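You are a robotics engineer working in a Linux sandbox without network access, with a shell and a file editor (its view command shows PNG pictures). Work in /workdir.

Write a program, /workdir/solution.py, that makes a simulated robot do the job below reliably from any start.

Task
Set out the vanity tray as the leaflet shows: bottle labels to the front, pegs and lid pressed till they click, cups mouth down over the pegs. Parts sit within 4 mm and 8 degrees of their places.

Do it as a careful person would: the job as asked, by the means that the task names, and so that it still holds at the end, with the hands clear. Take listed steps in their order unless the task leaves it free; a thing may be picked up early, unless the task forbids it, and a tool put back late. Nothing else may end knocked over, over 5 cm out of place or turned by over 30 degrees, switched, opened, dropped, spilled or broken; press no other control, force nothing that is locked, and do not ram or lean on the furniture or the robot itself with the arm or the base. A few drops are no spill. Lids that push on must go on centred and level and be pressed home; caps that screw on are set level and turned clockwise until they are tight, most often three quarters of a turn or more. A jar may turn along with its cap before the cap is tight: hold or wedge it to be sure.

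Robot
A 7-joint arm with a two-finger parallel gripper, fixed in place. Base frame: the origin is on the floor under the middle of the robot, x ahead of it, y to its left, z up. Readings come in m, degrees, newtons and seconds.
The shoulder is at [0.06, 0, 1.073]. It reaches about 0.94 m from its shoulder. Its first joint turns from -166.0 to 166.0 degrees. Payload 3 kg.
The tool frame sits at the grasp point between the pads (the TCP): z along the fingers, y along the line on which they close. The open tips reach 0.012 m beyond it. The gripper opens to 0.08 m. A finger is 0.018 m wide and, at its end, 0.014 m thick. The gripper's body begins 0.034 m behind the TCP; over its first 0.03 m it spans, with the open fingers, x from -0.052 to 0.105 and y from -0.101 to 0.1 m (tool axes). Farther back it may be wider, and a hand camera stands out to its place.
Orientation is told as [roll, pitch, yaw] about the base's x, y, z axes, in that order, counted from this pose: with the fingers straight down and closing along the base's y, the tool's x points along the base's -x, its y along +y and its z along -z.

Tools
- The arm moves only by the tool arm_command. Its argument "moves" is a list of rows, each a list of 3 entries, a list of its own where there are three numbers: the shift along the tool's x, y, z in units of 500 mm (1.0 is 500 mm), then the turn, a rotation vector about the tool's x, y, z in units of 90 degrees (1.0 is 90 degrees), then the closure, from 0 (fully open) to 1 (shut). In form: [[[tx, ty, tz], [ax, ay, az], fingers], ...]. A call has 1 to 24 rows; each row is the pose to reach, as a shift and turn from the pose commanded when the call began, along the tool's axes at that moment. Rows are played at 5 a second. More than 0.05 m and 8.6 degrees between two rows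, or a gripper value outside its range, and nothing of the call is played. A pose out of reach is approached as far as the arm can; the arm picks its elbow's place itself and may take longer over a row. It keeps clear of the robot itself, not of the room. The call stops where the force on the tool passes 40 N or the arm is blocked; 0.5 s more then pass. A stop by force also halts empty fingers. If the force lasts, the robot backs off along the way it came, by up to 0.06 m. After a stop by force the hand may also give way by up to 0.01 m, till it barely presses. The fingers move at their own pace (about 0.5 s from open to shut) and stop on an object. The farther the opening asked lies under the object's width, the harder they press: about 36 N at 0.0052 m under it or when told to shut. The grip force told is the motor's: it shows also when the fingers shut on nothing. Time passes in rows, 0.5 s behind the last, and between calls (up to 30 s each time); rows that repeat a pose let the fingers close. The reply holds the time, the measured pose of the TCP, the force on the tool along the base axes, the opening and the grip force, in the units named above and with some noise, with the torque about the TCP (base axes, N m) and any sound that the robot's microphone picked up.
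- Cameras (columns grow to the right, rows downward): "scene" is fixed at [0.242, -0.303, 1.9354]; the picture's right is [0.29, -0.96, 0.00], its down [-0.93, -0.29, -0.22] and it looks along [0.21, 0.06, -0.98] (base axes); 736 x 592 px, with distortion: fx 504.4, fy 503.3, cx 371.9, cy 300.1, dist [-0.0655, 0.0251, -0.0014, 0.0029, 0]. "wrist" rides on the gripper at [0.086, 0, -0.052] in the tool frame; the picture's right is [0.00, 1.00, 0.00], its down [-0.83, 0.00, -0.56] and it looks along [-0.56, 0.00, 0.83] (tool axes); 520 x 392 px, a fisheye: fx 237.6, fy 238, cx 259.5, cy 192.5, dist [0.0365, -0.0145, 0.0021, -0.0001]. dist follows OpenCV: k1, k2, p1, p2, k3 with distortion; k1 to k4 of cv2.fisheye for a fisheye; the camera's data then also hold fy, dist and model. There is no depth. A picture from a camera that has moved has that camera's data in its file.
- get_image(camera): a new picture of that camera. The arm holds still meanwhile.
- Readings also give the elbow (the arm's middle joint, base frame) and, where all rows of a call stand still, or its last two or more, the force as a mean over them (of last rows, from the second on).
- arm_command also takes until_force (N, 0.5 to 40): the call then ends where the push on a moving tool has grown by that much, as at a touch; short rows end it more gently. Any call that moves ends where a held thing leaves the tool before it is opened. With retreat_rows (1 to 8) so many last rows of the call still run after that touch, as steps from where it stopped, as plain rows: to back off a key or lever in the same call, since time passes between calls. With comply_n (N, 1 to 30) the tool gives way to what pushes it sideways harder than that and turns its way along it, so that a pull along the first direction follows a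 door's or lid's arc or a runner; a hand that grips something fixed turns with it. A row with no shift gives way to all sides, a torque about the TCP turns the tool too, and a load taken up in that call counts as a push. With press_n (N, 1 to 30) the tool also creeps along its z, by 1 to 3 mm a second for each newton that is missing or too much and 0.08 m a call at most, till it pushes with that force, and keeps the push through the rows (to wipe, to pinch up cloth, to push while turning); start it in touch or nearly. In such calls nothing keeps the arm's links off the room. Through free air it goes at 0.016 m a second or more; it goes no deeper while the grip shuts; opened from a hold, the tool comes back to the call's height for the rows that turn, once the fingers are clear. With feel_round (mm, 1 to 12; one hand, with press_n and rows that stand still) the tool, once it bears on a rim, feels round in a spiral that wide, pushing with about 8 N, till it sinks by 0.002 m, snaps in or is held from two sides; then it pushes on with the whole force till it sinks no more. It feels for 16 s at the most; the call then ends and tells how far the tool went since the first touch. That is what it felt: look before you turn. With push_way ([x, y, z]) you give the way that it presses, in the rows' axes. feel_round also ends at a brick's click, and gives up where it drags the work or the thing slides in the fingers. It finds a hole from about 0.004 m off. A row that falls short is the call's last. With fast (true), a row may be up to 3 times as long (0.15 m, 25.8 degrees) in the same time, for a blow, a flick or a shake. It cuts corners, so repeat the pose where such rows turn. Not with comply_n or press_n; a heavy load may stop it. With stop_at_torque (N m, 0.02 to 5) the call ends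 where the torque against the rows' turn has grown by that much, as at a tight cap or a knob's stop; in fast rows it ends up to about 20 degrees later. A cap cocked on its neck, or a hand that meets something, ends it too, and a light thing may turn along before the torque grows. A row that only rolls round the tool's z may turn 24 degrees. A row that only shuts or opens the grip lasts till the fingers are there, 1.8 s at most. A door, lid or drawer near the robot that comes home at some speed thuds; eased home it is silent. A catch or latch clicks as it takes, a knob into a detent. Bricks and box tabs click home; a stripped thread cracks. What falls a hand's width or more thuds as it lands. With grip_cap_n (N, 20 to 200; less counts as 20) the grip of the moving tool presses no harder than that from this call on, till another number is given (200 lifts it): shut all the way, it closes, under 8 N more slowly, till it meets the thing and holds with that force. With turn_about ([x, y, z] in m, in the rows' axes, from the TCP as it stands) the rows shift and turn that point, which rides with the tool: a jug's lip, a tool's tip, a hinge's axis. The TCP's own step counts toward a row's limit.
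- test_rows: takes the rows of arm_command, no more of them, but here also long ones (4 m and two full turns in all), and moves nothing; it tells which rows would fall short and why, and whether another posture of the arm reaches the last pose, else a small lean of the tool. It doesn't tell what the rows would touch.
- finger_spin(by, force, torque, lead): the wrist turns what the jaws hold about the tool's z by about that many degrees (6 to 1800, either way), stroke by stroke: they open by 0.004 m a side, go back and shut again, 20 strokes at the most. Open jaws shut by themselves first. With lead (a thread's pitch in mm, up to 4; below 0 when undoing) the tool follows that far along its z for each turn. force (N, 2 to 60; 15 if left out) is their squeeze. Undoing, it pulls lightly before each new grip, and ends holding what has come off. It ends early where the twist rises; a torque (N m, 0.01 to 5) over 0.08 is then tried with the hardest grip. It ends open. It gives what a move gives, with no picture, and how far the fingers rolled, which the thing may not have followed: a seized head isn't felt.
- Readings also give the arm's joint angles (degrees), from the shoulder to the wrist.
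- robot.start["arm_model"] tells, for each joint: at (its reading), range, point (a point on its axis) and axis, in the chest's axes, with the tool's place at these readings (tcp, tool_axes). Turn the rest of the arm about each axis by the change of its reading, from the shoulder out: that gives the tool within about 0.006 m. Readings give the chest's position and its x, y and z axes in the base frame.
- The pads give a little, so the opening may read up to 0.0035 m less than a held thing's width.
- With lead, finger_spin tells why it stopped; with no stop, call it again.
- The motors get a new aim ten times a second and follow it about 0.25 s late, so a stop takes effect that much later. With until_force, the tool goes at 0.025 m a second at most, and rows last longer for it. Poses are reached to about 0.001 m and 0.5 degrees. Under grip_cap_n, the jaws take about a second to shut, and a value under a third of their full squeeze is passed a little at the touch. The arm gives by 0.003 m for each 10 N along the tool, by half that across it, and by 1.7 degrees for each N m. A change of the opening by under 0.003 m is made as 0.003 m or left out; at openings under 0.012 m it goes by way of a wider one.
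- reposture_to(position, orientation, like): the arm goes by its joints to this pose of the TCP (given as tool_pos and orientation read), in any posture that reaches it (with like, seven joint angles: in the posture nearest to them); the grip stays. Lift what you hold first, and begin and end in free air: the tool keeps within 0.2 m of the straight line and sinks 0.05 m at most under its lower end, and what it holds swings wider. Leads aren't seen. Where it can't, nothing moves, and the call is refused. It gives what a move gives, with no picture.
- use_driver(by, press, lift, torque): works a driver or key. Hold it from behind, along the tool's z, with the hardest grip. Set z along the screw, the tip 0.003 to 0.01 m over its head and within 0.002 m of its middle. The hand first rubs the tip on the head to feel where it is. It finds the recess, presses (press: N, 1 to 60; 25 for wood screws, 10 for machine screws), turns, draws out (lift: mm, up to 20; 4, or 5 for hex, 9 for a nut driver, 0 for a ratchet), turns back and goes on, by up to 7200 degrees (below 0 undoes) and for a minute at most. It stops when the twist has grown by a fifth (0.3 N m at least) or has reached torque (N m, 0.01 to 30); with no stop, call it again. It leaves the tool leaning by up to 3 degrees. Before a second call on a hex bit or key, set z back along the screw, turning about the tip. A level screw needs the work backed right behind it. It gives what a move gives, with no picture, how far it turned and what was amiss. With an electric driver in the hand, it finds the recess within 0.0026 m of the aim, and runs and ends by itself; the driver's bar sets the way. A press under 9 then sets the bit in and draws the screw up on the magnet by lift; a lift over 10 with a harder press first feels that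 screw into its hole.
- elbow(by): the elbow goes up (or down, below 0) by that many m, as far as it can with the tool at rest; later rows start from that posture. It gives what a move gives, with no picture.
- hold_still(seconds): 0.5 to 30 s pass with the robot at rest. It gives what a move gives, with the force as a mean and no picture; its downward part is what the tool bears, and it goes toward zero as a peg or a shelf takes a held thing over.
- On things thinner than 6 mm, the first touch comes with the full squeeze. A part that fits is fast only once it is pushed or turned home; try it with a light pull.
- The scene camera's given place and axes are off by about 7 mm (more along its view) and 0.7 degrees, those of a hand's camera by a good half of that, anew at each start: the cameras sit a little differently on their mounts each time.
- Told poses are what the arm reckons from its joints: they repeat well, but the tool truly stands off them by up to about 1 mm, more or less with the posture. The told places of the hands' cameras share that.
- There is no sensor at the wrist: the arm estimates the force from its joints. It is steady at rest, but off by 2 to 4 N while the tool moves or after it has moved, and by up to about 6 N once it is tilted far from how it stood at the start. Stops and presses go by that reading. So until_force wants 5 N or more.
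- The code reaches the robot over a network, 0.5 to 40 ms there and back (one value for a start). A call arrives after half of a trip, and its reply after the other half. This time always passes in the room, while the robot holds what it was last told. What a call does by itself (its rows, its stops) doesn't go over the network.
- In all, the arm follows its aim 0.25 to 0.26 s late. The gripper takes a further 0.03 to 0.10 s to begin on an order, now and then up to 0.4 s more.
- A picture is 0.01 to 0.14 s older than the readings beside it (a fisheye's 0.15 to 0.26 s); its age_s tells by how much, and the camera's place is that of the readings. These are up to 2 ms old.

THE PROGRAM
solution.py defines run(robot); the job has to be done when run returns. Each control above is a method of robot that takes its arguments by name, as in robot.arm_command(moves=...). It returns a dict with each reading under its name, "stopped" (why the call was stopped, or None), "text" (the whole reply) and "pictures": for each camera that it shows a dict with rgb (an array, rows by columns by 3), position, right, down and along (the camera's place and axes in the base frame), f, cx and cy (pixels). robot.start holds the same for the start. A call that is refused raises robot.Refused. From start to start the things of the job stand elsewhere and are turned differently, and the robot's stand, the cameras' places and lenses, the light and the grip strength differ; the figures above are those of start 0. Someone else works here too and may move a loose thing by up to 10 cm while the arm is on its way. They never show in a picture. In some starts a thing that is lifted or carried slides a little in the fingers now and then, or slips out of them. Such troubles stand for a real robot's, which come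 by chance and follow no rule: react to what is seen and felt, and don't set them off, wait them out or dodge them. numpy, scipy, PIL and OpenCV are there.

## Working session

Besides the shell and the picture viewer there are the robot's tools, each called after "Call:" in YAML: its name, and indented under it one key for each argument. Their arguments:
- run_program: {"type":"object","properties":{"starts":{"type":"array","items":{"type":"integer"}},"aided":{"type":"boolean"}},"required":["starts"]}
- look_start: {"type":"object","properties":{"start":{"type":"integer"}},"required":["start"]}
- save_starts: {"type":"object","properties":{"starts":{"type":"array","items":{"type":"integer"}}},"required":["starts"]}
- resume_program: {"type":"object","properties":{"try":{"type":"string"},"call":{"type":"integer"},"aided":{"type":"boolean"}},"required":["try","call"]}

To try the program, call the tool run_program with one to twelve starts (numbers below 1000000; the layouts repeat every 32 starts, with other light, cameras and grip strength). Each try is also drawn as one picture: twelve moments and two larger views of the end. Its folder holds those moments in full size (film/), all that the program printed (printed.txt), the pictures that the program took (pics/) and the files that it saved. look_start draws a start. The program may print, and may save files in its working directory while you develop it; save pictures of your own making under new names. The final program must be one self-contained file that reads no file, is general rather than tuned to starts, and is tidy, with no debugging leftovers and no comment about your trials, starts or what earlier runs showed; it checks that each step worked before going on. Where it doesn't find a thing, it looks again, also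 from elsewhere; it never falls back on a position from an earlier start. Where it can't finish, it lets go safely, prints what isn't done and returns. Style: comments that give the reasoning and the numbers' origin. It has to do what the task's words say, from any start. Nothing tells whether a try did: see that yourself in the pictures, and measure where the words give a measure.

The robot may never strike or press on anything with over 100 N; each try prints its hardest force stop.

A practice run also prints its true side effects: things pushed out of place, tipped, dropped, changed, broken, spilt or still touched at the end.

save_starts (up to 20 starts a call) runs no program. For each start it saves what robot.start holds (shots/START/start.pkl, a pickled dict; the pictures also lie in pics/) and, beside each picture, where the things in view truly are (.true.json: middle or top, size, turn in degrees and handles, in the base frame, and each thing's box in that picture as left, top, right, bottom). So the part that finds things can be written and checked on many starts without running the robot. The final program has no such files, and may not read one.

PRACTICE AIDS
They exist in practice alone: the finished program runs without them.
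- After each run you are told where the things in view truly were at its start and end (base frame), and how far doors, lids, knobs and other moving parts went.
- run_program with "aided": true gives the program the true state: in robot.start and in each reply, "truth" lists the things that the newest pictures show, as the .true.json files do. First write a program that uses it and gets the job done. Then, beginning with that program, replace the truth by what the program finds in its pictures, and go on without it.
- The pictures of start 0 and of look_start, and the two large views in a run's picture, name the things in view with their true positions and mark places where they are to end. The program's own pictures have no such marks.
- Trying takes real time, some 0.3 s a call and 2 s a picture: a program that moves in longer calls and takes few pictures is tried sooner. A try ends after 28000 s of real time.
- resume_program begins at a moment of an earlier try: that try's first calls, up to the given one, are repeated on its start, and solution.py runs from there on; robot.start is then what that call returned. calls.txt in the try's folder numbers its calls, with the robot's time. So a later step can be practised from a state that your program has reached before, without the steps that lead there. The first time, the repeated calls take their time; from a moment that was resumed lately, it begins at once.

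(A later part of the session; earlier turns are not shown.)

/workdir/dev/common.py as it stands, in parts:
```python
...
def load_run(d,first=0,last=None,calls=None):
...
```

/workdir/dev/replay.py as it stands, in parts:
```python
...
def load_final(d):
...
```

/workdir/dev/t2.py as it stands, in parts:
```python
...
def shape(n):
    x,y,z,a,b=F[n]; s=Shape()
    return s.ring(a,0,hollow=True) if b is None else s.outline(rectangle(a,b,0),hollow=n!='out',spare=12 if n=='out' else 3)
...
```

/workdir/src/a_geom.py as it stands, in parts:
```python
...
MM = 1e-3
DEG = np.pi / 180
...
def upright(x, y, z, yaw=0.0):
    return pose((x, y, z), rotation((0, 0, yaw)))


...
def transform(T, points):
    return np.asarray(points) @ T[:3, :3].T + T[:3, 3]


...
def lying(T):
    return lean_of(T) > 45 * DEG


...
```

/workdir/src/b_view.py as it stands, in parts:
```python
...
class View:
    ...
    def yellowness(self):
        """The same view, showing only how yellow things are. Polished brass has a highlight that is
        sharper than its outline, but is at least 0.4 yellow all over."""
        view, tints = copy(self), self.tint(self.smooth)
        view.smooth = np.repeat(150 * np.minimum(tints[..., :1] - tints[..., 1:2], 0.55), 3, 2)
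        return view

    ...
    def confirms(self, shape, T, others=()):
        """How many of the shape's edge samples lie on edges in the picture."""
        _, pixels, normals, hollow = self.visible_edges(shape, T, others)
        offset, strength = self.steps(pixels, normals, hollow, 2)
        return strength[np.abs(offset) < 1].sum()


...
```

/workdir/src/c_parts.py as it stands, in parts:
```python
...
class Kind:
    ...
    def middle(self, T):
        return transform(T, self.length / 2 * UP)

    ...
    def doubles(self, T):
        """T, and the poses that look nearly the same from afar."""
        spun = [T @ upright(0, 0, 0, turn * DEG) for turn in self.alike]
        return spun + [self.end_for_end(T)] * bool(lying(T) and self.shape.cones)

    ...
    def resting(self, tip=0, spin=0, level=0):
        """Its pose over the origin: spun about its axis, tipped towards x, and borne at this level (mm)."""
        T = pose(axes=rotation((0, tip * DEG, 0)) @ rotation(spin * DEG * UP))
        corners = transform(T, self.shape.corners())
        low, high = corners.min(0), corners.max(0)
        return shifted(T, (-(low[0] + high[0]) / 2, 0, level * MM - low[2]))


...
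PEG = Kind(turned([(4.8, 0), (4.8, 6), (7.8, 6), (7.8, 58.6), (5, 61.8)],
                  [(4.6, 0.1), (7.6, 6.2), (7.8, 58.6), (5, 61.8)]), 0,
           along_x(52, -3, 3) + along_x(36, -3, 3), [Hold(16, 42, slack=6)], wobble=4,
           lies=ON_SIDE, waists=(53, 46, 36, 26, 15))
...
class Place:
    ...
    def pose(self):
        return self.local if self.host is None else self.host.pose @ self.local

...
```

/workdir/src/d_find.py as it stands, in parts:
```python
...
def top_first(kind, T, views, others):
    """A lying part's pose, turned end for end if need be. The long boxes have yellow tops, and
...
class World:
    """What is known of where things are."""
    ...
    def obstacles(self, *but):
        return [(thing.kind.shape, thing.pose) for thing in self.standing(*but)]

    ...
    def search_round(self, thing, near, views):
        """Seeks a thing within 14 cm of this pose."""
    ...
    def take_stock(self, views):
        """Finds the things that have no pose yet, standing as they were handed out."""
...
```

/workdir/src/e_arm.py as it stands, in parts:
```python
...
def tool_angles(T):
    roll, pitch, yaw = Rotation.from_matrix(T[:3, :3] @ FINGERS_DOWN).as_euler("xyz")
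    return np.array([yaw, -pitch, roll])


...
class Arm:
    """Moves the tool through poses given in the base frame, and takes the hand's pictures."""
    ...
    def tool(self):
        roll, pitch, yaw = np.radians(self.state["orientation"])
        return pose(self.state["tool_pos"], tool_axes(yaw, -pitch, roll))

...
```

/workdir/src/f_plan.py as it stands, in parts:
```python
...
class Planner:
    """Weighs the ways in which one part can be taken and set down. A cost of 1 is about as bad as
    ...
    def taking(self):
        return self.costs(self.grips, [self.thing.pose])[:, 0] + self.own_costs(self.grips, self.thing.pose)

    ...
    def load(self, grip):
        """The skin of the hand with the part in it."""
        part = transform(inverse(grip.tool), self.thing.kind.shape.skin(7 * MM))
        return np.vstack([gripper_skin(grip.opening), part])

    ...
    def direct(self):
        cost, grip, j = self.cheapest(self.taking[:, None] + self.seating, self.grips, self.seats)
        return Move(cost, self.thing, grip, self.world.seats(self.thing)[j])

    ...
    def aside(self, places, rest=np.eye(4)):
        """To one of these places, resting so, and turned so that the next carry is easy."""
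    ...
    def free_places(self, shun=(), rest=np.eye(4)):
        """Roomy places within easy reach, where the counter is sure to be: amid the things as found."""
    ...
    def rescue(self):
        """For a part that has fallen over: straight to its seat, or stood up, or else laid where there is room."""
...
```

```bash
cd /workdir && sed -n 150,489p src/f_plan.py
```

```text
    cost: float

    @property
    def opening(self):
        return (self.hold.width + 2 * self.hold.spare) * MM


@cache
def grips_of(kind, wider=0):
    grips = []
    for hold in kind.holds:
        hold = replace(hold, spare=min(hold.spare + wider, (FULL_OPENING / MM - hold.width) / 2))
        for tilt in np.radians(hold.tilts):
            # The tips end 12 mm beyond the TCP and are 18 mm wide.
            z = hold.tips + 12 * np.cos(tilt) + 9 * abs(np.sin(tilt))
            for off in {0, -hold.slack, hold.slack}:
                grips += [Grip(upright(hold.x * MM, 0, z * MM, yaw * DEG) @ pose((off * MM, 0, 0), tool_axes(0, tilt)),
                               hold, hold.cost + abs(tilt / (18 * DEG)) ** 1.5 + 2 * bool(off))
                          for yaw in hold.yaws]
    return grips


def pinches_lying(kind, T):
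    """Where a part that lies at T can be pinched: the way that the fingers close, the point between
    them, and its width (mm) there."""
    if kind is CADDY:   # so bulky that only its corners fit in the hand
        half = np.ptp(kind.shape.corners(), axis=0) / 2
        return [(T[:3, axis], kind.middle(T) + T[:3, :3] @ (np.insert(corner, axis, 0) * (half - 18 * MM)),
                 2 * half[axis] / MM)
                for axis in (1, 2) if abs(T[2, axis]) < 0.7 for corner in product((-1, 1), repeat=2)]
    across = unit(np.cross(UP, T[:3, 2])) if kind.shape.cones else min(T[:3, :2].T, key=lambda axis: abs(axis[2]))
    pinches = []
    for waist in np.outer(kind.waists, UP) * MM:
        outside = waist + 0.1 * across @ T[:3, :3]
        pinches.append((across, transform(T, waist), 200 * (1 - kind.shape.entry(outside, waist[None], 0)[0])))
    if kind is PEG:     # short enough to be taken by its ends, as it must be if it has rolled against a wall
        pinches += [(T[:3, 2], kind.middle(T) + off * MM * across, kind.length / MM) for off in (-6, 0, 6)]
    return pinches


def grips_lying(kind, T, terrain, pinches=None, skew=0.0):
    """Grips for a part that lies at T. One across it, with the hand tilted far towards its top, can
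    stand it up, which tilts the hand as far the other way. One that is skew to it turns it as it closes."""
    itself, grips = Terrain([(kind.shape, T)], 0), []
    for closing, middle, width in pinches or pinches_lying(kind, T):
        closing = rotation(skew * UP) @ closing
        up = unit(UP - closing[2] * closing)
        axes = np.stack([np.cross(closing, up), closing, up], 1)
        span = (width + 18 * abs(np.sin(skew))) / np.cos(skew)      # between the pads' corners
        spare = min((span - width) / 2 + np.clip(width / 4, 4.5, 7), (FULL_OPENING / MM - width) / 2)
        # What stands well is first stood on the counter, and then seated with a proper grip.
        hold = Hold(width, 0, spare=spare, final=kind.wobble > 0)
        for yaw, tilt in product((0, np.pi), np.radians(range(-64, 65, 16 if skew else 4))):
            grip = Grip(pose(middle, axes @ tool_axes(yaw, tilt)), hold, 0)
            # The hand stays off everything, but the tips' lowest corner must get under the part's middle.
            skin = transform(grip.tool, gripper_skin(grip.opening))
            rise = max(1.2 * MM - min(terrain.headroom(skin, 2), itself.headroom(skin, 2)), 0)
            bite = (12 * np.cos(tilt) + 9 * abs(np.sin(tilt))) * MM - rise
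            if bite > (-2.5 if kind is SIGN else 3) * MM:
                grips.append(Grip(inverse(T) @ shifted(grip.tool, rise * UP), hold, (rise / (6 * MM)) ** 2 + abs(tilt)))
    return grips


RUN_UP = 4 * MM     # between the fingers and a part that they are about to push


def pushes(kind, T, goal, terrain):
    """Poses of the shut fingers, as grips, from which they can push a part that lies at T to the goal."""
    start, end = kind.middle(T), kind.middle(goal)
    body, way, grips = transform(T, kind.shape.skin(7 * MM)), unit(end - start), []
    body = body[np.abs((body - start) @ np.cross(UP, way)) < 0.02]      # what of it is before the fingers
    track, itself = np.linspace(0, end - start, 12)[:, None], Terrain([(kind.shape, T)], 0)
    for yaw, tilt in product(np.arctan2(way[1], way[0]) + np.arange(8) * 45 * DEG, np.radians(range(-48, 49, 16))):
        tool = pose(start, tool_axes(yaw, tilt))
        skin = transform(tool, gripper_skin(0))
        tips = skin[skin[:, 2] < skin[:, 2].min() + 0.012]
        back = ((body @ way).min() - (tips @ way).max() - RUN_UP) * way
        rise = max(1.2 * MM - min(*terrain.headroom(skin + back + track, 4), itself.headroom(skin + back, 2)), 0)
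        overlap = body[:, 2].max() - (tips[:, 2].min() + rise)
        if overlap > 3.5 * MM:
            grips.append(Grip(inverse(T) @ shifted(tool, back + rise * UP), Hold(0, 0, spare=0), 8 * MM / overlap))
    return grips


def grips_at(kind, T, terrain):
    # The hand comes straight down, so to get its tips 2 cm down a part that leans, it opens wider.
    return grips_lying(kind, T, terrain) if lying(T) else grips_of(kind, int(20 * np.tan(lean_of(T))))


@dataclass
class Move:
    """One carry, into the part's seat or else aside; or a shove, which does not lift the part."""
    cost: float
    thing: Thing = None
    grip: Grip = None
    place: Place = None
    shove: bool = False


NO_MOVE = Move(np.inf)


class Planner:
    """Weighs the ways in which one part can be taken and set down. A cost of 1 is about as bad as
    a hand tilted by 18 degrees or passing within 8 mm of something."""

    CROWDING = {24: 0, 14: 0.3, 8: 1, 4: 2.5, 2: 6, 0: np.inf}  # the cost of each margin (mm)

    def __init__(self, arm, world, thing, ignore=()):
        self.arm, self.chain, self.world, self.thing = arm, arm.chain, world, thing
        self.terrain = world.terrain(thing, *ignore)
        self.grips = self.untried(grips_at(thing.kind, thing.pose, self.terrain))
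        self.seats = [seat.pose for seat in world.seats(thing)]

    def untried(self, grips):
        return [grip for grip in grips
                if not any(np.allclose(grip.tool, failed.tool, atol=2 * MM) for failed in self.thing.failed)]

    def costs(self, grips, poses):
        """How awkward each grip is with the part at each pose; inf where it can't be done."""
        costs = np.full((len(grips), len(poses)), np.inf)
        tools = (np.array(poses) @ np.reshape([grip.tool for grip in grips], (-1, 1, 4, 4))).reshape(-1, 4, 4)
        openings = np.repeat([grip.opening for grip in grips], len(poses))
        for opening in set(openings):
            # Round parts bring the hand to the same pose in many ways.
            index = np.flatnonzero(openings == opening)
            _, first, same = np.unique(tools[index].round(4) + 0.0, axis=0,
                                       return_index=True, return_inverse=True)
            batches = np.array_split(tools[index[first]], len(first) // 200 + 1)
            costs.flat[index] = np.concatenate([self.tool_costs(b, opening) for b in batches])[same.ravel()]
        return costs

    def tool_costs(self, tools, opening):
        margins = self.terrain.margin(carried(tools, gripper_skin(opening)))
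        tilts = np.degrees(np.arccos(-tools[:, 2, 2].clip(-1, 1)))      # of the hand as it is, lying parts too
        costs = np.where(tilts < 76, (tilts / 55) ** 6, np.inf) + [self.CROWDING[margin] for margin in margins]
        free = np.flatnonzero(np.isfinite(costs))
        if len(free):
            joints, reached = self.chain.solve(tools[free])
            reached &= self.chain.solve(pose(0.05 * UP) @ tools[free])[1]       # to lift it
            wrist = self.chain.wrist_points(joints)
            costs[free[~reached | (self.terrain.headroom(wrist, 8) < 4 * MM)]] = np.inf
            # Corrections need room in the joints: mind a nearly stretched or tightly folded elbow.
            elbow = joints[:, 3] / DEG
            costs[free] += (np.maximum(0, 52 - elbow) / 9) ** 2 + np.maximum(0, elbow - 150) / 4
        return costs

    def snags(self, grips, T, leaving=False):
        """For each grip: inf if with the part at T the hand would meet the part itself, or else 0."""
        itself = Terrain([(self.thing.kind.shape, T)], 0)
        tools = [drawn_back(T @ grip.tool) if leaving else T @ grip.tool for grip in grips]
        margin = 0 if lying(T) else 2       # grips for a lying part are made with a margin already
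        return np.array([0 if itself.headroom(transform(tool, gripper_skin(grip.opening)), margin) > 0 else np.inf
                         for tool, grip in zip(tools, grips)])

    def own_costs(self, grips, T):
        return self.snags(grips, T) + [grip.cost for grip in grips]

    def leaving(self, grips, goals):
        """How awkward each grip is with the part at each of these goals, which differ only in place and turn."""
        return self.costs(grips, goals) + self.snags(grips, goals[0], leaving=True)[:, None]

    def seating_with(self, grips):
        costs = np.full((len(grips), len(self.seats)), np.inf)
        final = np.flatnonzero([grip.hold.final for grip in grips])
        costs[final] = self.leaving([grips[i] for i in final], self.seats)
        return costs

    @cached_property
    def taking(self):
        return self.costs(self.grips, [self.thing.pose])[:, 0] + self.own_costs(self.grips, self.thing.pose)

    @cached_property
    def seating(self):
        return self.seating_with(self.grips)

    def load(self, grip):
        """The skin of the hand with the part in it."""
        part = transform(inverse(grip.tool), self.thing.kind.shape.skin(7 * MM))
        return np.vstack([gripper_skin(grip.opening), part])

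    def cheapest(self, costs, grips, goals):
        """Of a table of costs by grip and goal, the least one for which there are ways, too."""
        arm, chain, costs, terrain = self.arm, self.chain, costs.copy(), self.world.terrain()
        for _ in range(20):
            if not np.isfinite(costs).any():
                break
            i, j = np.unravel_index(costs.argmin(), costs.shape)
            grip = grips[i]
            start, goal = self.thing.pose @ grip.tool, goals[j] @ grip.tool
            if not plan_route(chain, terrain, arm.tool, arm.joints, over(self.thing, start, grip.opening),
                              gripper_skin(grip.opening)):
                costs[i] = np.inf
            elif not plan_route(chain, self.terrain, start, chain.solve(start[None])[0][0], goal, self.load(grip)):
                costs[i, j] = np.inf
            else:
                return costs[i, j], grip, j
        return np.inf, None, 0

    def direct(self):
        cost, grip, j = self.cheapest(self.taking[:, None] + self.seating, self.grips, self.seats)
        return Move(cost, self.thing, grip, self.world.seats(self.thing)[j])

    def spots(self, places, rest):
        return [upright(*place, self.world.counter, yaw) @ rest for place in places for yaw in np.arange(12) * 30 * DEG]

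    def aside(self, places, rest=np.eye(4)):
        """To one of these places, resting so, and turned so that the next carry is easy."""
        kind = self.thing.kind
        if not len(places):
            return NO_MOVE
        spots = self.spots(places, rest)
        again = grips_at(kind, spots[0], Terrain([], self.world.counter))
        onward = self.seating_with(again).min(1)
        if lying(rest):
            stood = self.leaving(again, self.spots(places, np.eye(4))).min(1)
            onward = np.minimum(onward, stood + kind.wobble + 4)
        own = self.own_costs(again, spots[0])
        onward += own
        second = onward.argsort()[:16]
        # If no turn makes the next carry easy, any will do for a part that is to stand, or is hard to get at now.
        gains = not lying(rest) or self.taking.min(initial=np.inf) > own.min() + 4
        later = (self.costs([again[i] for i in second], spots) + onward[second, None]).min(
            0, initial=20 if gains else np.inf)
        best = later.argsort()[:48]
        spots, later = [spots[j] for j in best], later[best]
        # Standing a part up leaves so few of the grips that all must be tried.
        first = np.flatnonzero(np.isfinite(self.taking)) if lying(self.thing.pose) else self.taking.argsort()[:8]
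        grips = [self.grips[i] for i in first]
        cost, grip, j = self.cheapest(self.taking[first, None] + self.leaving(grips, spots) + later, grips, spots)
        return Move(cost + (0 if lying(rest) else kind.wobble), self.thing, grip, Place(spots[j]))

    def free_places(self, shun=(), rest=np.eye(4)):
        """Roomy places within easy reach, where the counter is sure to be: amid the things as found."""
        size = np.linalg.norm(transform(rest, self.thing.kind.shape.corners())[:, :2], axis=1).max()
        places = np.mgrid[-0.2:1:0.015, -1:1:0.015].reshape(2, -1).T
        places = places[self.world.extent.find_simplex(places) >= 0]
        low, tall = (cv2.distanceTransform((self.terrain.height < self.world.counter + height).astype(np.uint8),
                                           cv2.DIST_L2, 3)[self.terrain.cells(places)] * Terrain.CELL
                     for height in (2 * MM, 40 * MM))
        merit = np.minimum(tall, 0.12) - 0.5 * np.maximum(np.abs(self.chain.polar(places)[1] - 0.57) - 0.1, 0)
        for point in shun:
            merit -= np.maximum(0.22 - np.linalg.norm(places - point[:2], axis=1), 0)
        merit[low < size + 12 * MM] = -np.inf
        chosen = []
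        while len(chosen) < (12 if lying(rest) else 4) and np.isfinite(merit.max()):
            chosen.append(places[merit.argmax()])
            merit[np.linalg.norm(places - chosen[-1], axis=1) < 0.09] = -np.inf
        return chosen

    def rescue(self):
        """For a part that has fallen over: straight to its seat, or stood up, or else laid where there is room."""
        kind, T = self.thing.kind, self.thing.pose
        # To find its hole, a peg must be held at a well known angle, as it is if taken off the bare counter.
        propped = kind is PEG and kind.middle(T)[2] > self.world.counter + 10 * MM
        move = NO_MOVE if propped else min(self.direct(), self.aside(self.free_places()), key=lambda move: move.cost)
        # The caddy gets from its side to its foot by way of its end. The lid lies farther over than
        # the hand can turn, but it rights itself if it is let go at 64 degrees.
        for tip, spin in kind.lies + ((64, 0),) * (kind is LID):
            rests = [kind.resting(tip, spin + turn) for turn in (range(0, 360, 2) if kind.shape.cones else (0, 180))]
            rests.sort(key=lambda rest: -rest[2, :3] @ T[2, :3])        # the side that is up stays up
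            for rest in rests[:2 if kind is CADDY else 1]:
                if np.isinf(move.cost):
                    move = self.aside(self.free_places(rest=rest), rest)
        return self.direct() if propped and not move.grip else move

    def shoves(self):
        """The ways to push a fallen part, along it or across it, and to turn it between the fingers:
        (its new pose, grips, cost)."""
        kind, T, terrain = self.thing.kind, self.thing.pose, self.terrain
        ways = circle(1, 0, sides=4) @ rotation(np.arctan2(T[1, 2], T[0, 2]) * UP).T
        for way, distance in product(ways, np.array([7, 13, 19, 26, 50, 75, 100, 130, 160]) * MM):
            goal = shifted(T, distance * way)
            if distance < 0.03 or self.world.extent.find_simplex(kind.middle(goal)[:2]) >= 0:
                yield goal, pushes(kind, T, goal, terrain), distance / 0.02
        for pinch, skew in product(pinches_lying(kind, T), np.radians([20, -20, 35, -35, 50, -50])):
            if abs(transform(inverse(T), pinch[1])[2] / kind.length - 0.5) < 0.3:   # an end would slip away
                yield swung(T, pinch[1], skew), grips_lying(kind, T, terrain, [pinch], skew), 3 * abs(skew)

    def shove(self):
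        """For a fallen part that no grip gets at: a shove to where one does."""
        kind, T, terrain, moves = self.thing.kind, self.thing.pose, self.terrain, [NO_MOVE]
        for goal, grips, effort in self.shoves():
            way = np.array([between(T, goal, share) for share in np.linspace(0, 1, 12)])
            swept = carried(way, kind.shape.skin(7 * MM))
            grips = self.untried(grips)
            if grips and terrain.headroom(swept, -6).min() > -3 * MM and terrain.bears(kind, goal):
                later = self.costs(grips_lying(kind, goal, terrain), [goal]).min(initial=np.inf)
                end = T if grips[0].opening else goal       # the hand stays put while it turns the part
                costs = self.costs(grips, [T, end]).sum(1) + self.own_costs(grips, T) + later + effort
                cost, grip, _ = self.cheapest(costs[:, None], grips, [end])
                moves.append(Move(cost, self.thing, grip, Place(goal), shove=True))
        return min(moves, key=lambda move: move.cost)

    def ease(self):
        return self.taking.min(initial=np.inf) + (0 if lying(self.thing.pose) else self.seating.min())


def clearing(planner, movable):
    """A carry that gets one of these parts out of the way, if that helps."""
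    arm, world, thing = planner.arm, planner.world, planner.thing
    ends = [thing.pose[:3, 3], planner.seats[0][:3, 3]]
    limit = Planner(arm, world, thing, movable).ease() + 3
    if planner.ease() <= limit:
        return NO_MOVE
    # Imagine them all gone, then put back those that do no harm, the farthest first.
    movable = sorted(movable, key=lambda other: -np.linalg.norm(other.pose[:3, 3] - ends, axis=1).min())
    for other in movable:
        rest = [each for each in movable if each is not other]
        if Planner(arm, world, thing, rest).ease() <= limit:
            movable = rest
    for other in reversed(movable):
        mover = Planner(arm, world, other)
        move = mover.aside(mover.free_places(shun=ends))
        if np.isfinite(move.cost):
            return move
    return NO_MOVE


def next_move(arm, world, thing):
    """The next carry on the way to having this part seated: straight there if that is easy enough,
    else to a place where it can be taken anew, or else of another part that is in the way."""
    planner = Planner(arm, world, thing)
    move = planner.rescue() if lying(thing.pose) else planner.direct()
    if move.cost < (np.inf if lying(thing.pose) else 8):
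        return move
    if np.isfinite(planner.ease()) and not lying(thing.pose):
        aside = planner.aside(planner.free_places())
        move = aside if aside.cost + 4 < move.cost else move
    if move.cost < 14:
        return move
    parts = [other for other in world.standing(thing) if other.seat and np.isfinite(other.kind.wobble)]
    cleared = clearing(planner, [other for other in parts if not other.seated])
    if cleared.grip or move.grip:
        return cleared if cleared.grip else move
    if lying(thing.pose) and np.isinf(planner.ease()):
        move = planner.shove()
    # As the last resort, a part that is set in already comes out again for a while.
    return move if move.grip else clearing(planner, [other for other in parts
                                                     if not other.clicked and not world.contents(other)])
```

Call:
save_starts:
  starts: [25]

```text
shots/25: start.pkl, pics/000_scene.true.json, pics/000_wrist.true.json
```

```bash
cd /workdir && cat > /tmp/s8.py <<'EOF'
exec(open('/workdir/dev/replay.py').read())
np.set_printoptions(precision=1,suppress=True,linewidth=200)
W,view,calls=load_final('runs/044_start25')
vs=[view(c) for c in calls if c<=35]; W.take_stock(vs)
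corners = np.vstack([transform(T, shape.corners()) for shape, T in W.obstacles()])
W.extent = Delaunay(corners[corners[:, 2] < W.counter + 5 * MM, :2])
print([(t.name,(t.pose[:2,3]*1000).round()) if t.pose is not None else t.name for t in W.things.values()])
pickle.dump(({k:(t.pose,t.host and t.host.name) for k,t in W.things.items()},W.counter,W.extent.points),open('/tmp/w25.pkl','wb'))
th=W.things['left peg']; th.host=None
for g in [(111,113),(163,165),(205,207),(228,230),(250,252),(271,273),(290,292),(309,311),(328,330)]:
    vs=[view(c,0.026) for c in g]; th.pose=upright(0.63,0.49,W.counter)
    s=W.search_round(th,th.pose,vs); T=s.pose
    cnt=[sum(v.confirms(PEG.shape,e,W.obstacles(th)) for v in vs) for e in PEG.doubles(T)]
    T2=top_first(PEG,T,vs,W.obstacles(th))
    print(g,'%.2f'%s.rating,PEG.middle(T)*1000,'axis',(T[:3,2]).round(2)*100,'top_first',T2[:3,2]*100,np.round(cnt),'tool',np.degrees(tool_angles(vs[1].tool)))
EOF
time python3 /tmp/s8.py; grep -n "def doubles" -A16 src/c_parts.py; grep -n "def top_first" -A26 src/d_find.py; grep -n "^PEG" -A4 src/c_parts.py
```

```text
[('tray', array([640., 287.])), ('leaflet', array([965., 279.])), ('rack', array([309., 534.])), ('peg block', array([882., -48.])), ('left peg', array([894., -26.])), ('right peg', array([871., -70.])), ('left cup', array([939., 162.])), ('right cup', array([793.,   3.])), ('jar', array([657.,  24.])), ('lid', array([699., -67.])), ('caddy', array([407., 480.])), ('yellow carton', array([204., 581.])), ('pink carton', array([437., 605.])), ('orange kit', array([345., 570.])), ('comb', array([369., 593.])), ('teal kit', array([397., 622.])), ('dispenser', array([353., 350.])), ('dish', array([595., 609.])), ('soap', array([429., 278.])), ('shampoo', array([568.,  84.])), ('conditioner',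 array([760., 350.])), ('shower gel', array([497., 140.])), ('body lotion', array([464., 198.])), ('sign', array([230., 454.]))]
(111, 113) 0.42 [608.5 519.2 747.2] axis [ 87. -50.   0.] top_first [ 86.6 -50.    0. ] [109.  89.] tool [150.4  24.3   0.1]
(163, 165) 0.55 [611.7 519.2 747.2] axis [ 86. -50.   0.] top_first [ 86.5 -50.2   0. ] [118.  92.] tool [150.4  20.5   0. ]
(205, 207) 0.47 [614.  518.7 746.8] axis [ 87. -49.  -1.] top_first [ 86.9 -49.4  -1.1] [134. 106.] tool [-28.6  -3.7   0.3]
(228, 230) 0.47 [628.8 498.5 744.6] axis [-87.  49.  -0.] top_first [-87.1  49.1  -0.3] [99. 91.] tool [-29.7   0.1   0.1]
(250, 252) 0.42 [623.1 502.6 747.2] axis [-87.  50.   0.] top_first [-86.5  50.1   0.1] [112. 100.] tool [149.9   0.3   0. ]
(271, 273) 0.52 [627.1 501.  748.4] axis [-87.  49.   2.] top_first [-86.9  49.5   2.4] [111.  97.] tool [-30.3   0.1   0.1]
(290, 292) 0.46 [626.5 502.3 747.7] axis [-87.  50.   2.] top_first [-86.8  49.7   1.7] [117. 103.] tool [-30.5  -0.1  -0.2]
(309, 311) 0.50 [626.4 501.2 747.2] axis [-86.  51.   0.] top_first [-86.3  50.5   0. ] [123. 100.] tool [-30.3   0.2   0.1]
(328, 330) 0.20 [624.  503.  749.6] axis [ 87. -48. -11.] top_first [-86.9  48.3  10.8] [59. 60.] tool [-30.8   0.1  -0.3]
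133:    def doubles(self, T):
134-        """T, and the poses that look nearly the same from afar."""
135-        spun = [T @ upright(0, 0, 0, turn * DEG) for turn in self.alike]
136-        return spun + [self.end_for_end(T)] * bool(lying(T) and self.shape.cones)
137-
138-    def colour_points(self, T):
139-        """Where its colour shows when it is at T."""
140-        points = np.outer(self.flanks or self.waists, UP) if lying(T) and self.waists else self.core
141-        return transform(T, np.reshape(points, (-1, 3)) * MM)
142-
143-    def resting(self, tip=0, spin=0, level=0):
144-        """Its pose over the origin: spun about its axis, tipped towards x, and borne at this level (mm)."""
145-        T = pose(axes=rotation((0, tip * DEG, 0)) @ rotation(spin * DEG * UP))
146-        corners = transform(T, self.shape.corners())
147-        low, high = corners.min(0), corners.max(0)
148-        return shifted(T, (-(low[0] + high[0]) / 2, 0, level * MM - low[2]))
149-
163:def top_first(kind, T, views, others):
164-    """A lying part's pose, turned end for end if need be. The long boxes have yellow tops, and
165-    the others have their names printed near their tops."""
166-    width, thickness, length = np.ptp(kind.shape.corners(), axis=0)
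167-    turned = kind.end_for_end(T)
168-    if kind.shape.cones:
169-        note("   ends", [sum(view.confirms(kind.shape, each, others) for view in views) for each in (T, turned)])
170-        # An edge that should show and does not counts against a pose.
171-        return max(T, turned, key=lambda each: sum(
172-            view.confirms(kind.shape, each, others) - 0.25 * len(view.visible_edges(kind.shape, each, others)[0])
173-            for view in views))
174-    if kind in (KIT, COMB):
175-        top = [(length - 2 * MM) * UP]
176-        return max(T, turned, key=lambda each: colour_match(YELLOW, transform(each, top), views, others))
177-    marks = np.zeros(2)
178-    for view, side in product(views, (-1, 1)):
179-        across, along = np.meshgrid(np.linspace(-0.35, 0.35, 15) * width, np.linspace(0.76, 0.85, 9) * length)
180-        ends = transform(T, [np.stack([across, 0 * across + side * thickness / 2, z], -1)
181-                             for z in (along, length - along)])
182-        sight = view.eye - ends.mean((0, 1, 2))
183-        if view.clear(ends[:, ::4, ::7].reshape(-1, 3), others).all():
184-            weight = max(side * T[:3, 1] @ unit(sight) - 0.2, 0) / (sight @ sight)
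185-            marks += weight * view.tints_at(ends)[..., 2].std(2).mean(1)
186-    note("   marks", marks)
187-    return T if marks[0] >= marks[1] else turned
188-
189-
12:PEG_X = (93.8, 174.4)
13-BOTTLE_X = (-84.1, -39.1, 5.9, 50.9)
14-BACK_ROW, FRONT_ROW, SLOT = 40.1, -49.7, (144.1, -54.6)
15-# The caddy's cells: x, y, length, width.
16-CELLS = {"yellow carton": (-23.2, -13.4, 42.5, 19), "pink carton": (23.2, -13.4, 42.5, 19),
--
168:PEG = Kind(turned([(4.8, 0), (4.8, 6), (7.8, 6), (7.8, 58.6), (5, 61.8)],
169-                  [(4.6, 0.1), (7.6, 6.2), (7.8, 58.6), (5, 61.8)]), 0,
170-           along_x(52, -3, 3) + along_x(36, -3, 3), [Hold(16, 42, slack=6)], wobble=4,
171-           lies=ON_SIDE, waists=(53, 46, 36, 26, 15))
172-CUP = Kind(turned([(36, 0), (36, 4), (34.3, 4), (26.3, 85.3)], [(26.3, 85.3), (33.6, 12.5)]), 0,
real	1m1.582s
user	1m3.028s
sys	0m0.536s
```

```bash
cd /workdir && cat > /tmp/s9.py <<'EOF'
exec(open('/workdir/dev/replay.py').read())
np.set_printoptions(precision=1,suppress=True,linewidth=200)
poses,counter,ext=pickle.load(open('/tmp/w25.pkl','rb')); W=World(); W.counter=counter; W.extent=Delaunay(ext)
for k,(p,h) in poses.items(): W.things[k].pose=p; W.things[k].host=h and W.things[h]
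class R: start=pickle.load(open('shots/25/start.pkl','rb'))
arm=Arm(R); th=W.things['left peg']; th.host=None
def show(m,t=''):
    if not m.grip: print(t,'none'); return
    a=th.pose@m.grip.tool; b=m.place.pose@m.grip.tool
    print(t,'cost %.1f'%m.cost,'seat' if m.place.host else 'lie' if lying(m.place.pose) else 'stand',PEG.middle(m.place.pose)*1000,m.place.pose[:3,2]*100,'take',np.degrees(tool_angles(a)),'set',np.degrees(tool_angles(b)),'waist %.0f'%(m.grip.tool[2,3]*1000))
for xy,yaw in [((0.611,0.519),-30),((0.627,0.501),150),((0.627,0.501),-30),((0.623,0.503),150)]:
    th.pose=upright(*xy,counter,yaw*DEG)@PEG.resting(90,0); th.failed=()
    print('==',xy,th.pose[:3,2])
    for k in range(3):
        t0=time.time(); p=Planner(arm,W,th); d=p.direct(); show(d,' direct'); a=p.aside(p.free_places()); show(a,' stand'); m=p.rescue(); show(m,' rescue'); print('  n direct',np.isfinite(p.taking[:,None]+p.seating).any(1).sum(),'%.1fs'%(time.time()-t0))
        if not m.place.host: break
        th.failed+=(m.grip,)
EOF
time python3 /tmp/s9.py
```

```text
== (0.611, 0.519) [ 0.9 -0.5  0. ]
 direct cost 8.3 seat [735.  249.5 774.3] [  0.   0. 100.] take [150.  24.   0.] set [-134.9  -66.    -0. ] waist 53
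 stand none
 rescue cost 8.3 seat [735.  249.5 774.3] [  0.   0. 100.] take [150.  24.   0.] set [-134.9  -66.    -0. ] waist 53
  n direct 1 5.4s
 direct none
 stand none
 rescue cost 6.6 lie [775.  -85.  747.2] [-50.  -86.6   0. ] take [150.  -0.   0.] set [60. -0.  0.] waist 53
  n direct 0 14.7s
== (0.627, 0.501) [-0.9  0.5  0. ]
 direct cost 5.5 seat [735.  249.5 774.3] [  0.   0. 100.] take [-30.  24.   0.] set [-134.9  -66.    -0. ] waist 53
 stand none
 rescue cost 5.5 seat [735.  249.5 774.3] [  0.   0. 100.] take [-30.  24.   0.] set [-134.9  -66.    -0. ] waist 53
  n direct 1 5.0s
 direct none
 stand none
 rescue cost 6.9 lie [775.  -85.  747.2] [-50.  -86.6   0. ] take [-30.  -0.   0.] set [60. -0.  0.] waist 53
  n direct 0 14.4s
== (0.627, 0.501) [ 0.9 -0.5  0. ]
 direct none
 stand none
 rescue cost 6.6 lie [775.  -85.  747.2] [-50.  -86.6   0. ] take [150.  -0.   0.] set [60. -0.  0.] waist 53
  n direct 0 13.7s
== (0.623, 0.503) [-0.9  0.5  0. ]
 direct cost 5.5 seat [735.  249.5 774.3] [  0.   0. 100.] take [-30.  24.   0.] set [-134.9  -66.    -0. ] waist 53
 stand none
 rescue cost 5.5 seat [735.  249.5 774.3] [  0.   0. 100.] take [-30.  24.   0.] set [-134.9  -66.    -0. ] waist 53
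  n direct 1 4.7s
 direct none
 stand none
 rescue cost 6.9 lie [775.  -85.  747.2] [-50.  -86.6   0. ] take [-30.  -0.   0.] set [60. -0.  0.] waist 53
  n direct 0 13.7s
real	1m11.954s
user	1m9.990s
sys	0m6.531s
```

```bash
cd /workdir; sed -n '126,147p;174,190p' runs/044_start25/calls.txt | tr '\n' ';'; sed -n 178,223p src/e_arm.py; sed -n 41,56p src/e_arm.py; grep -h -A7 "peg seat.*-\?2[0-9]\.\]" runs/04[23]_*/notes.txt | grep "seat\|lowered\|pressed" | cut -c1-220 | head -40
```

```text
126 298.6 s get_image;127 299.8 s arm_command;128 299.8 s get_image;129 301.2 s arm_command;130 304.0 s arm_command;131 305.3 s arm_command;132 322.2 s arm_command;133 323.2 s arm_command;134 324.4 s arm_command;135 324.4 s get_image;136 325.6 s arm_command;137 325.6 s get_image;138 327.4 s arm_command;139 330.2 s arm_command;140 331.6 s arm_command;141 348.7 s arm_command;142 349.8 s arm_command;143 350.7 s arm_command;144 356.4 s arm_command;145 360.8 s arm_command;146 362.3 s reposture_to;147 363.3 s arm_command;174 407.2 s get_image;175 408.4 s arm_command;176 408.4 s get_image;177 409.9 s arm_command;178 412.7 s arm_command;179 413.9 s arm_command;180 431.1 s arm_command;181 432.0 s arm_command;182 433.2 s arm_command;183 433.2 s get_image;184 434.4 s arm_command;185 434.5 s get_image;186 441.1 s arm_command;187 446.0 s arm_command;188 447.6 s reposture_to;189 448.5 s arm_command;190 449.5 s arm_command;    def command(self, poses, **options):
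        """Plays one row for each pose; tells whether it got to the last one unstopped."""
        closure = float(np.clip(1 - self.opening / FULL_OPENING, 0, 1))
        steps = np.array([inverse(self.aimed) @ T for T in poses])
        shifts, turns = steps[:, :3, 3] / 0.5, Rotation.from_matrix(steps[:, :3, :3]).as_rotvec() / (90 * DEG)
        try:
            self.state = self.robot.arm_command(
                moves=[[shift, turn, closure] for shift, turn in zip(shifts.tolist(), turns.tolist())], **options)
        except self.robot.Refused as refusal:
            raise Trouble(f"the arm refused a move ({refusal})") from None
        self.clicked |= any(sound in str(self.state.get("heard")) for sound in ("snap", "click"))
        stop, tool = self.state["stopped"] or "", self.tool
        # No reading tells the commanded pose, and the joints stick, so that the measured one strays
        # from it by some tenths of a millimetre. It is reckoned from both: the longer the move,
        # the less the rows are to be trusted.
        reckoned, trust = poses[-1], 0.75 - np.linalg.norm(steps[-1][:3, 3]) / 0.2
        if "on the row's line" in stop:
            line = [between(A, B, share) for A, B in zip([self.aimed] + poses, poses) for share in np.linspace(0, 1, 9)]
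            reckoned = min(line, key=lambda T: np.linalg.norm(T[:3, 3] - tool[:3, 3]))
        elif stop or gap(tool, reckoned)[0] > 2 * MM:
            trust = 0
        self.aimed = between(tool, reckoned, max(trust, 0))
        distance, angle = gap(tool, poses[-1])
        return not stop and distance < 8 * MM and angle < 3 * DEG

    def follow(self, poses, stride=0.045, **options):
        """Goes straight from pose to pose; tells whether it got to the last one unstopped."""
        path = []
        for A, B in zip([self.aimed] + poses, poses):
            distance, angle = gap(A, B)
            count = int(max(distance / stride, angle / (8.1 * DEG))) + 1
            path += [between(A, B, share) for share in np.arange(1, count + 1) / count]
        path.append(path[-1])   # a still row, so that the next picture, which is old, shows no motion
        return all(self.command(path[first:first + 24], **options) for first in range(0, len(path), 24))

    def set_opening(self, opening, **options):
        self.opening = opening
        self.command([self.aimed] * 2, **options)

    def feel_round(self, force, spiral):
        """Feels round on a rim for the hole, and then presses straight down."""
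        self.command([self.aimed] * 24, press_n=force, feel_round=spiral, push_way=(-self.aimed[2, :3]).tolist())

    def rest(self, seconds):
        self.state = self.robot.hold_still(seconds=seconds)

def hand_shape(spare=0.0):
    """The hand without its fingers in the tool frame, larger by spare (mm) on all sides."""
    def section(x0, x1, width, z):
        return rectangle(x1 - x0 + 2 * spare, width + 2 * spare, z + spare, x=(x0 + x1) / 2)
    shape = Shape()
    shape.solid(section(-21, 21, 204, -34), section(-32, 32, 204, -100))    # body
    shape.solid(section(-52, 0, 36, -45), section(-52, 0, 36, -100))        # box on its back
    shape.solid(section(66, 108, 36, -38), section(66, 108, 36, -90))       # camera
    shape.solid(section(20, 80, 24, -62), section(20, 80, 24, -100))        # its bracket
    shape.solid(section(-45, 45, 200, -100), section(-45, 45, 200, -150))   # flange, grip, cable
    return shape.solid(circle(46 + spare, -150, sides=12), circle(46 + spare, -290, sides=12))


# What of the hand its own camera sees: the underside of the body.
PALM = Shape().solid(rectangle(46, 204, -34), rectangle(50, 204, -60))

left peg seat cost 3.5 w 16 [ 2. 24.] call 31
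right peg seat cost 1.6 w 16 [160. -24.] call 79
left peg seat cost 3.4 w 16 [ 2. 24.] call 32
left peg seat cost 5.2 w 15.600068037695515 [119.  24.] call 103
right peg seat cost 6.2 w 15.600068037695515 [150.  24.] call 181
right peg seat cost 6.2 w 15.600068037695515 [150.  24.] call 187
left peg seat cost 5.5 w 15.600068037695515 [-0. 24.] call 84
left peg seat cost 5.2 w 15.600068037695515 [120.  24.] call 323
right peg seat cost 6.2 w 15.600068037695515 [30. 24.] call 399
right peg seat cost 6.2 w 15.600068037695515 [30. 24.] call 405
left peg seat cost 5.2 w 15.600068037695515 [178.  24.] call 171
right peg seat cost 1.6 w 16 [10. 24.] call 196
```

```bash
cd /workdir && for f in runs/04[23]_*/notes.txt runs/039_*/notes.txt runs/04[01]_*/notes.txt; do awk -v f=$f '/ (seat|ASIDE|SHOVE) cost/{on=($0~/peg seat.*w 15\.6/)} on&&/seat cost|gauge|refit|felt|lowered|pressed|pushed|TROUBLE/{print substr(f,6,12), $0}' $f; done | cut -c1-230 | head -70
```

```text
043_start224 left peg seat cost 4.6 w 15.600068037695515 [ 90. -48.] call 84
043_start224   gauge 0.81 [-0.3  0.2  0.3] slid 0.81 [-0.3  0.2  0.3] 98
043_start224   refit 0.81 turned 0.88 [-0.8  0.2  0.8] 2
043_start224   lowered [0. 0.] [-0.  -0.4  6. ] of 6.0 [-2.8, -0.7, 3.2] 101
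043_start224   pressed True [-2.1  1.1 -0.3] [-0.8, 1.6, 5.6] stopped in row 24: it sank and bears again, or is held from two sides; the commanded pose is now the measured one
043_start224 right peg seat cost 3.3 w 15.600068037695515 [ 90. -44.] call 178
043_start224   gauge 0.66 [-1.1  0.2  1. ] slid 0.66 [-1.1  0.2  1. ] 192
043_start224   refit 0.66 turned 0.69 [-1.8  0.2  2.1] 3
043_start224   lowered [0. 0.] [0.1 0.2 6.8] of 6.0 [0.9, -0.1, 3.4] 195
043_start224   pressed True [1.3 1.8 0.6] [0.5, -0.3, 0.9] stopped in row 24: it sank and bears again, or is held from two sides; the commanded pose is now the measured one
043_start226 left peg seat cost 5.2 w 15.600068037695515 [119.  24.] call 103
043_start226   gauge 0.96 [ 0.3  0.  -1.6] slid 0.98 [ 0.3  0.  -1.6] 120
043_start226   refit 0.96 turned 0.98 [ 0.3  0.  -1.6] 1
043_start226   lowered [0. 0.] [-0.1  0.8  4.9] of 6.0 [0.3, -1.0, 1.9] 123
043_start226   pressed True [ 1.2  2.5 -1.7] [0.2, -0.6, 1.9] stopped in row 24: it sank and bears again, or is held from two sides; the commanded pose is now the measured one
043_start226 right peg seat cost 6.2 w 15.600068037695515 [150.  24.] call 181
043_start226 right peg seat cost 6.2 w 15.600068037695515 [150.  24.] call 187
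043_start226   gauge 0.68 [ 0.8  0.  -0.4] slid 0.70 [ 1.1  0.  -0.5] 203
043_start226   refit 0.68 turned 0.79 [5.9 0.1 7.4] 9
043_start226   lowered [0. 0.] [-0.4  0.2  6.3] of 6.0 [1.4, 1.7, 0.5] 206
043_start226   pressed False [-2.6  5.5  4. ] [2.2, -0.1, 7.1] None
043_start226   gauge 0.57 [ 1.3 -0.1  2.1] slid 0.70 [-3.5 -0.1  4.2] 212
043_start226   refit 0.57 turned 0.63 [-6.9 -0.1 -9.5] 13
043_start226   lowered [0. 0.] [-0.   0.1  3.8] of 6.0 [0.7, -0.7, -0.8] 215
043_start226   pressed False [  9.8   2.7 -25.9] [4.6, 1.1, 19.8] None
043_start226 TROUBLE the right peg does not go in 218
043_start226   gauge 0.24 [-0.7  0.  -1.2] slid 0.33 [ 0.4 -0.   4.7] 226
043_start226   refit 0.24 turned 0.38 [ 7.1 -0.3  8.2] 7
043_start229 left peg seat cost 5.5 w 15.600068037695515 [-0. 24.] call 84
043_start229 left peg seat cost 5.2 w 15.600068037695515 [120.  24.] call 323
043_start229   gauge 0.87 [ 0.5  0.1 -0.1] slid 0.88 [-0.5  0.1  0.4] 340
043_start229   refit 0.87 turned 0.98 [ 3.1 -0.1  3.4] 4
043_start229   lowered [0. 0.] [-0.1  0.3  6.3] of 6.0 [-0.2, 0.9, -1.1] 343
043_start229   pressed True [ 3.2 -1.2  0.8] [0.0, 1.1, 0.2] stopped in row 24: it sank and bears again, or is held from two sides; the commanded pose is now the measured one
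043_start229 right peg seat cost 6.2 w 15.600068037695515 [30. 24.] call 399
043_start229 right peg seat cost 6.2 w 15.600068037695515 [30. 24.] call 405
043_start229   gauge 0.72 [ 3.3 -0.1 -2. ] slid 0.85 [ 4.4 -0.3  0.9] 420
043_start229   refit 0.85 turned 0.88 [ 4.6 -0.4  0.9] 3
043_start229   lowered [0. 0.] [ 0.  -0.1  5.1] of 6.0 [3.6, -2.7, 0.8] 423
043_start229   pressed True [ 1.   1.8 -0.7] [0.9, -3.0, 4.1] stopped in row 24: it sank and bears again, or is held from two sides; the commanded pose is now the measured one
043_start235 left peg seat cost 13.8 w 15.600068037695515 [90. 16.] call 103
043_start235 TROUBLE the fingers did not close on the left peg 112
043_start235 left peg seat cost 5.2 w 15.600068037695515 [178.  24.] call 171
043_start235   gauge 0.79 [ 0.3 -0.  -0.7] slid 0.79 [-1.5  0.  -0.2] 189
043_start235   refit 0.79 turned 0.99 [5.7 0.  6.9] 9
043_start235   lowered [0. 0.] [-0.2 -0.3  6. ] of 6.0 [0.9, -0.7, 1.1] 192
043_start235   pressed True [ 0.4  1.5 -0.5] [0.1, -3.1, -1.3] stopped in row 24: it sank and bears again, or is held from two sides; the commanded pose is now the measured one
043_start235 right peg seat cost 6.4 w 15.600068037695515 [-60. -52.] call 248
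043_start235 TROUBLE the right peg slipped out of the fingers 258
043_start235 right peg seat cost 6.9 w 15.600068037695515 [-60. -52.] call 325
043_start235   gauge 0.76 [ 0.9 -0.4 -0.2] slid 0.74 [ 1.  -0.4 -0.3] 342
043_start235   refit 0.76 turned 0.77 [-0.3 -0.4  0.7] 2
043_start235   lowered [0. 0.] [0.  0.2 6.1] of 6.0 [-0.1, 1.7, 5.6] 345
043_start235   pressed True [ -1.4   0.2 -11.4] [1.3, 1.4, 4.0] stopped in row 24: it sank and bears again, or is held from two sides; the commanded pose is now the measured one
041_start203 left peg seat cost 4.3 w 15.600068037695515 [144. -48.] call 84
041_start203   gauge 0.47 [-0.4  0.3  0.7] slid 0.43 [0.8 0.3 3.9] 99
041_start203   refit 0.47 turned 0.63 [-8.1 -0.3  5.6] 9
041_start203   lowered [0. 0.] [-0.1  0.6  3.8] of 6.0 [-0.9, 1.0, 2.3] 102
041_start203   pushed False [3.8 2.7 0.8] [0.3, 1.5, 3.1]
041_start203   pressed False [ 6.   2.2 -0.2] [6.1, 7.3, 10.4] None
041_start203   gauge 0.39 [-1.3  0.   1.8] slid 0.52 [-7.2 -0.1  1.4] 109
041_start203   refit 0.39 turned 0.65 [-9.4  0.1  0.8] 11
041_start203   lowered [0. 0.] [ 0.2 -0.3  4.7] of 6.0 [0.1, -0.4, 1.4] 112
041_start203   pushed False [ 1.8 -0.   4.8] [-2.3, -0.4, 1.8]
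041_start203   pressed False [ 1.5 -1.1  1.7] [4.0, 7.2, 9.6] None
041_start203   lowered [1.2 0.7] [ 0.2 -0.1  4.8] of 6.0 [0.9, 0.2, 0.2] 118
041_start203   pushed False [1.7 0.6 4.3] [0.7, 1.4, 1.7]
041_start203   pressed False [5.1 1.3 0.8] [3.6, 5.7, 7.6] None
041_start203   lowered [-1.2 -0.7] [ 0.6 -0.   3.6] of 6.0 [0.6, 0.8, 1.6] 124
041_start203   pushed False [3.6 2.3 2.7] [0.3, 0.4, 1.8]
```

```bash
cd /workdir && cat > /tmp/s10.py <<'EOF'
exec(open('/workdir/dev/replay.py').read())
W,view,calls=load_final('runs/044_start25')
rows=[[],[]]
def add(v,t):
    for r,im in zip(rows,(np.clip(v.rgb*1.8,0,255),np.clip(v.yellowness.smooth*3,0,255))):
        im=cv2.resize(im[240:335,225:290].astype(np.uint8),None,fx=2.4,fy=2.4,interpolation=cv2.INTER_CUBIC); cv2.putText(im,t,(2,14),0,0.5,(255,0,0),1); r.append(im)
for c in (121,126,128,135,137,169,174,176,183,185): add(view(c,0.014),str(c))
top=np.vstack([np.hstack(r) for r in rows]); rows=[[],[]]
for d,cs in (('226',(114,120,197,203)),('229',(334,340)),('235',(183,189)),('229',(414,420))):
    L,V=load_run('runs/043_start'+d,calls=range(min(cs)-4,max(cs)+3))
    V=[v for v in V if v.meta['holding']]
    for c in cs: v=min(V,key=lambda v:abs(v.meta['call']-c)); add(v,d+'/%d'%v.meta['call'])
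cv2.imwrite('/tmp/b.png',np.vstack([top]+[np.hstack(r) for r in rows])[:,:,::-1])
EOF
python3 /tmp/s10.py; for f in runs/04[01]_*/notes.txt; do awk '/ (seat|ASIDE|SHOVE) cost/{on=($0~/peg seat.*w 16/)} on&&/lowered|pushed|pressed/{printf "%s ", $0; if($0~/True/) print ""}' $f; done | sed 's/  */ /g; s/of 6.0 \[[^]]*\]//; s/\[[-0-9.]*, [^]]*\]//g; s/stopped in row.*//' | cut -c1-140 | head -14
```

```text
 lowered [0. 0.] [0.5 0.3 4.8]  55 pushed True [ 1. -0.4 -0.2]  
 lowered [0. 0.] [ 0.1 -0.2 4.5]  76 pushed True [ 0.8 -0.2 -1.3]  
 lowered [0. 0.] [0.1 0.1 3.7]  51 pushed True [ 1.2 0.2 -0.3]  
 lowered [0. 0.] [ 0.1 -0.3 4.4]  74 pushed True [ 1.5 -0.1 -0.9]  
 lowered [0. 0.] [ 0.4 -0.4 5.5]  50 pushed True [ 1. 0.6 -5. ]  
 lowered [0. 0.] [0.6 0.2 3.4]  78 pushed True [ 0.5 0.3 -1.4]  
 lowered [0. 0.] [ 0.4 -0.5 5.4]  53 pushed True [ 0.4 -0.6 0.1]  
 lowered [0. 0.] [0.1 0.2 5.2]  74 pushed True [ 0.2 -0.7 -0. ]  
 lowered [0. 0.] [-0.6 0.1 4.2]  53 pushed True [-0.8 0.6 -2.8]  
 lowered [0. 0.] [ 0.4 -0. 4.5]  78 pushed True [ 0.8 -1.1 -2.4]  
 lowered [0. 0.] [0.1 0.3 5.1]  51 pushed True [ 0.8 0.1 -0. ]  
 lowered [0. 0.] [-0.1 0.2 5. ]  73 pushed True [ 0.8 -0.2 -0.1]  
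 lowered [0. 0.] [-0.1 -0. 5.6]  54 pushed True [0.7 0.4 0.2]  
 lowered [0. 0.] [1. 0.2 5.3]  79 pushed True [ 1.3 0.1 -2.6]  
```

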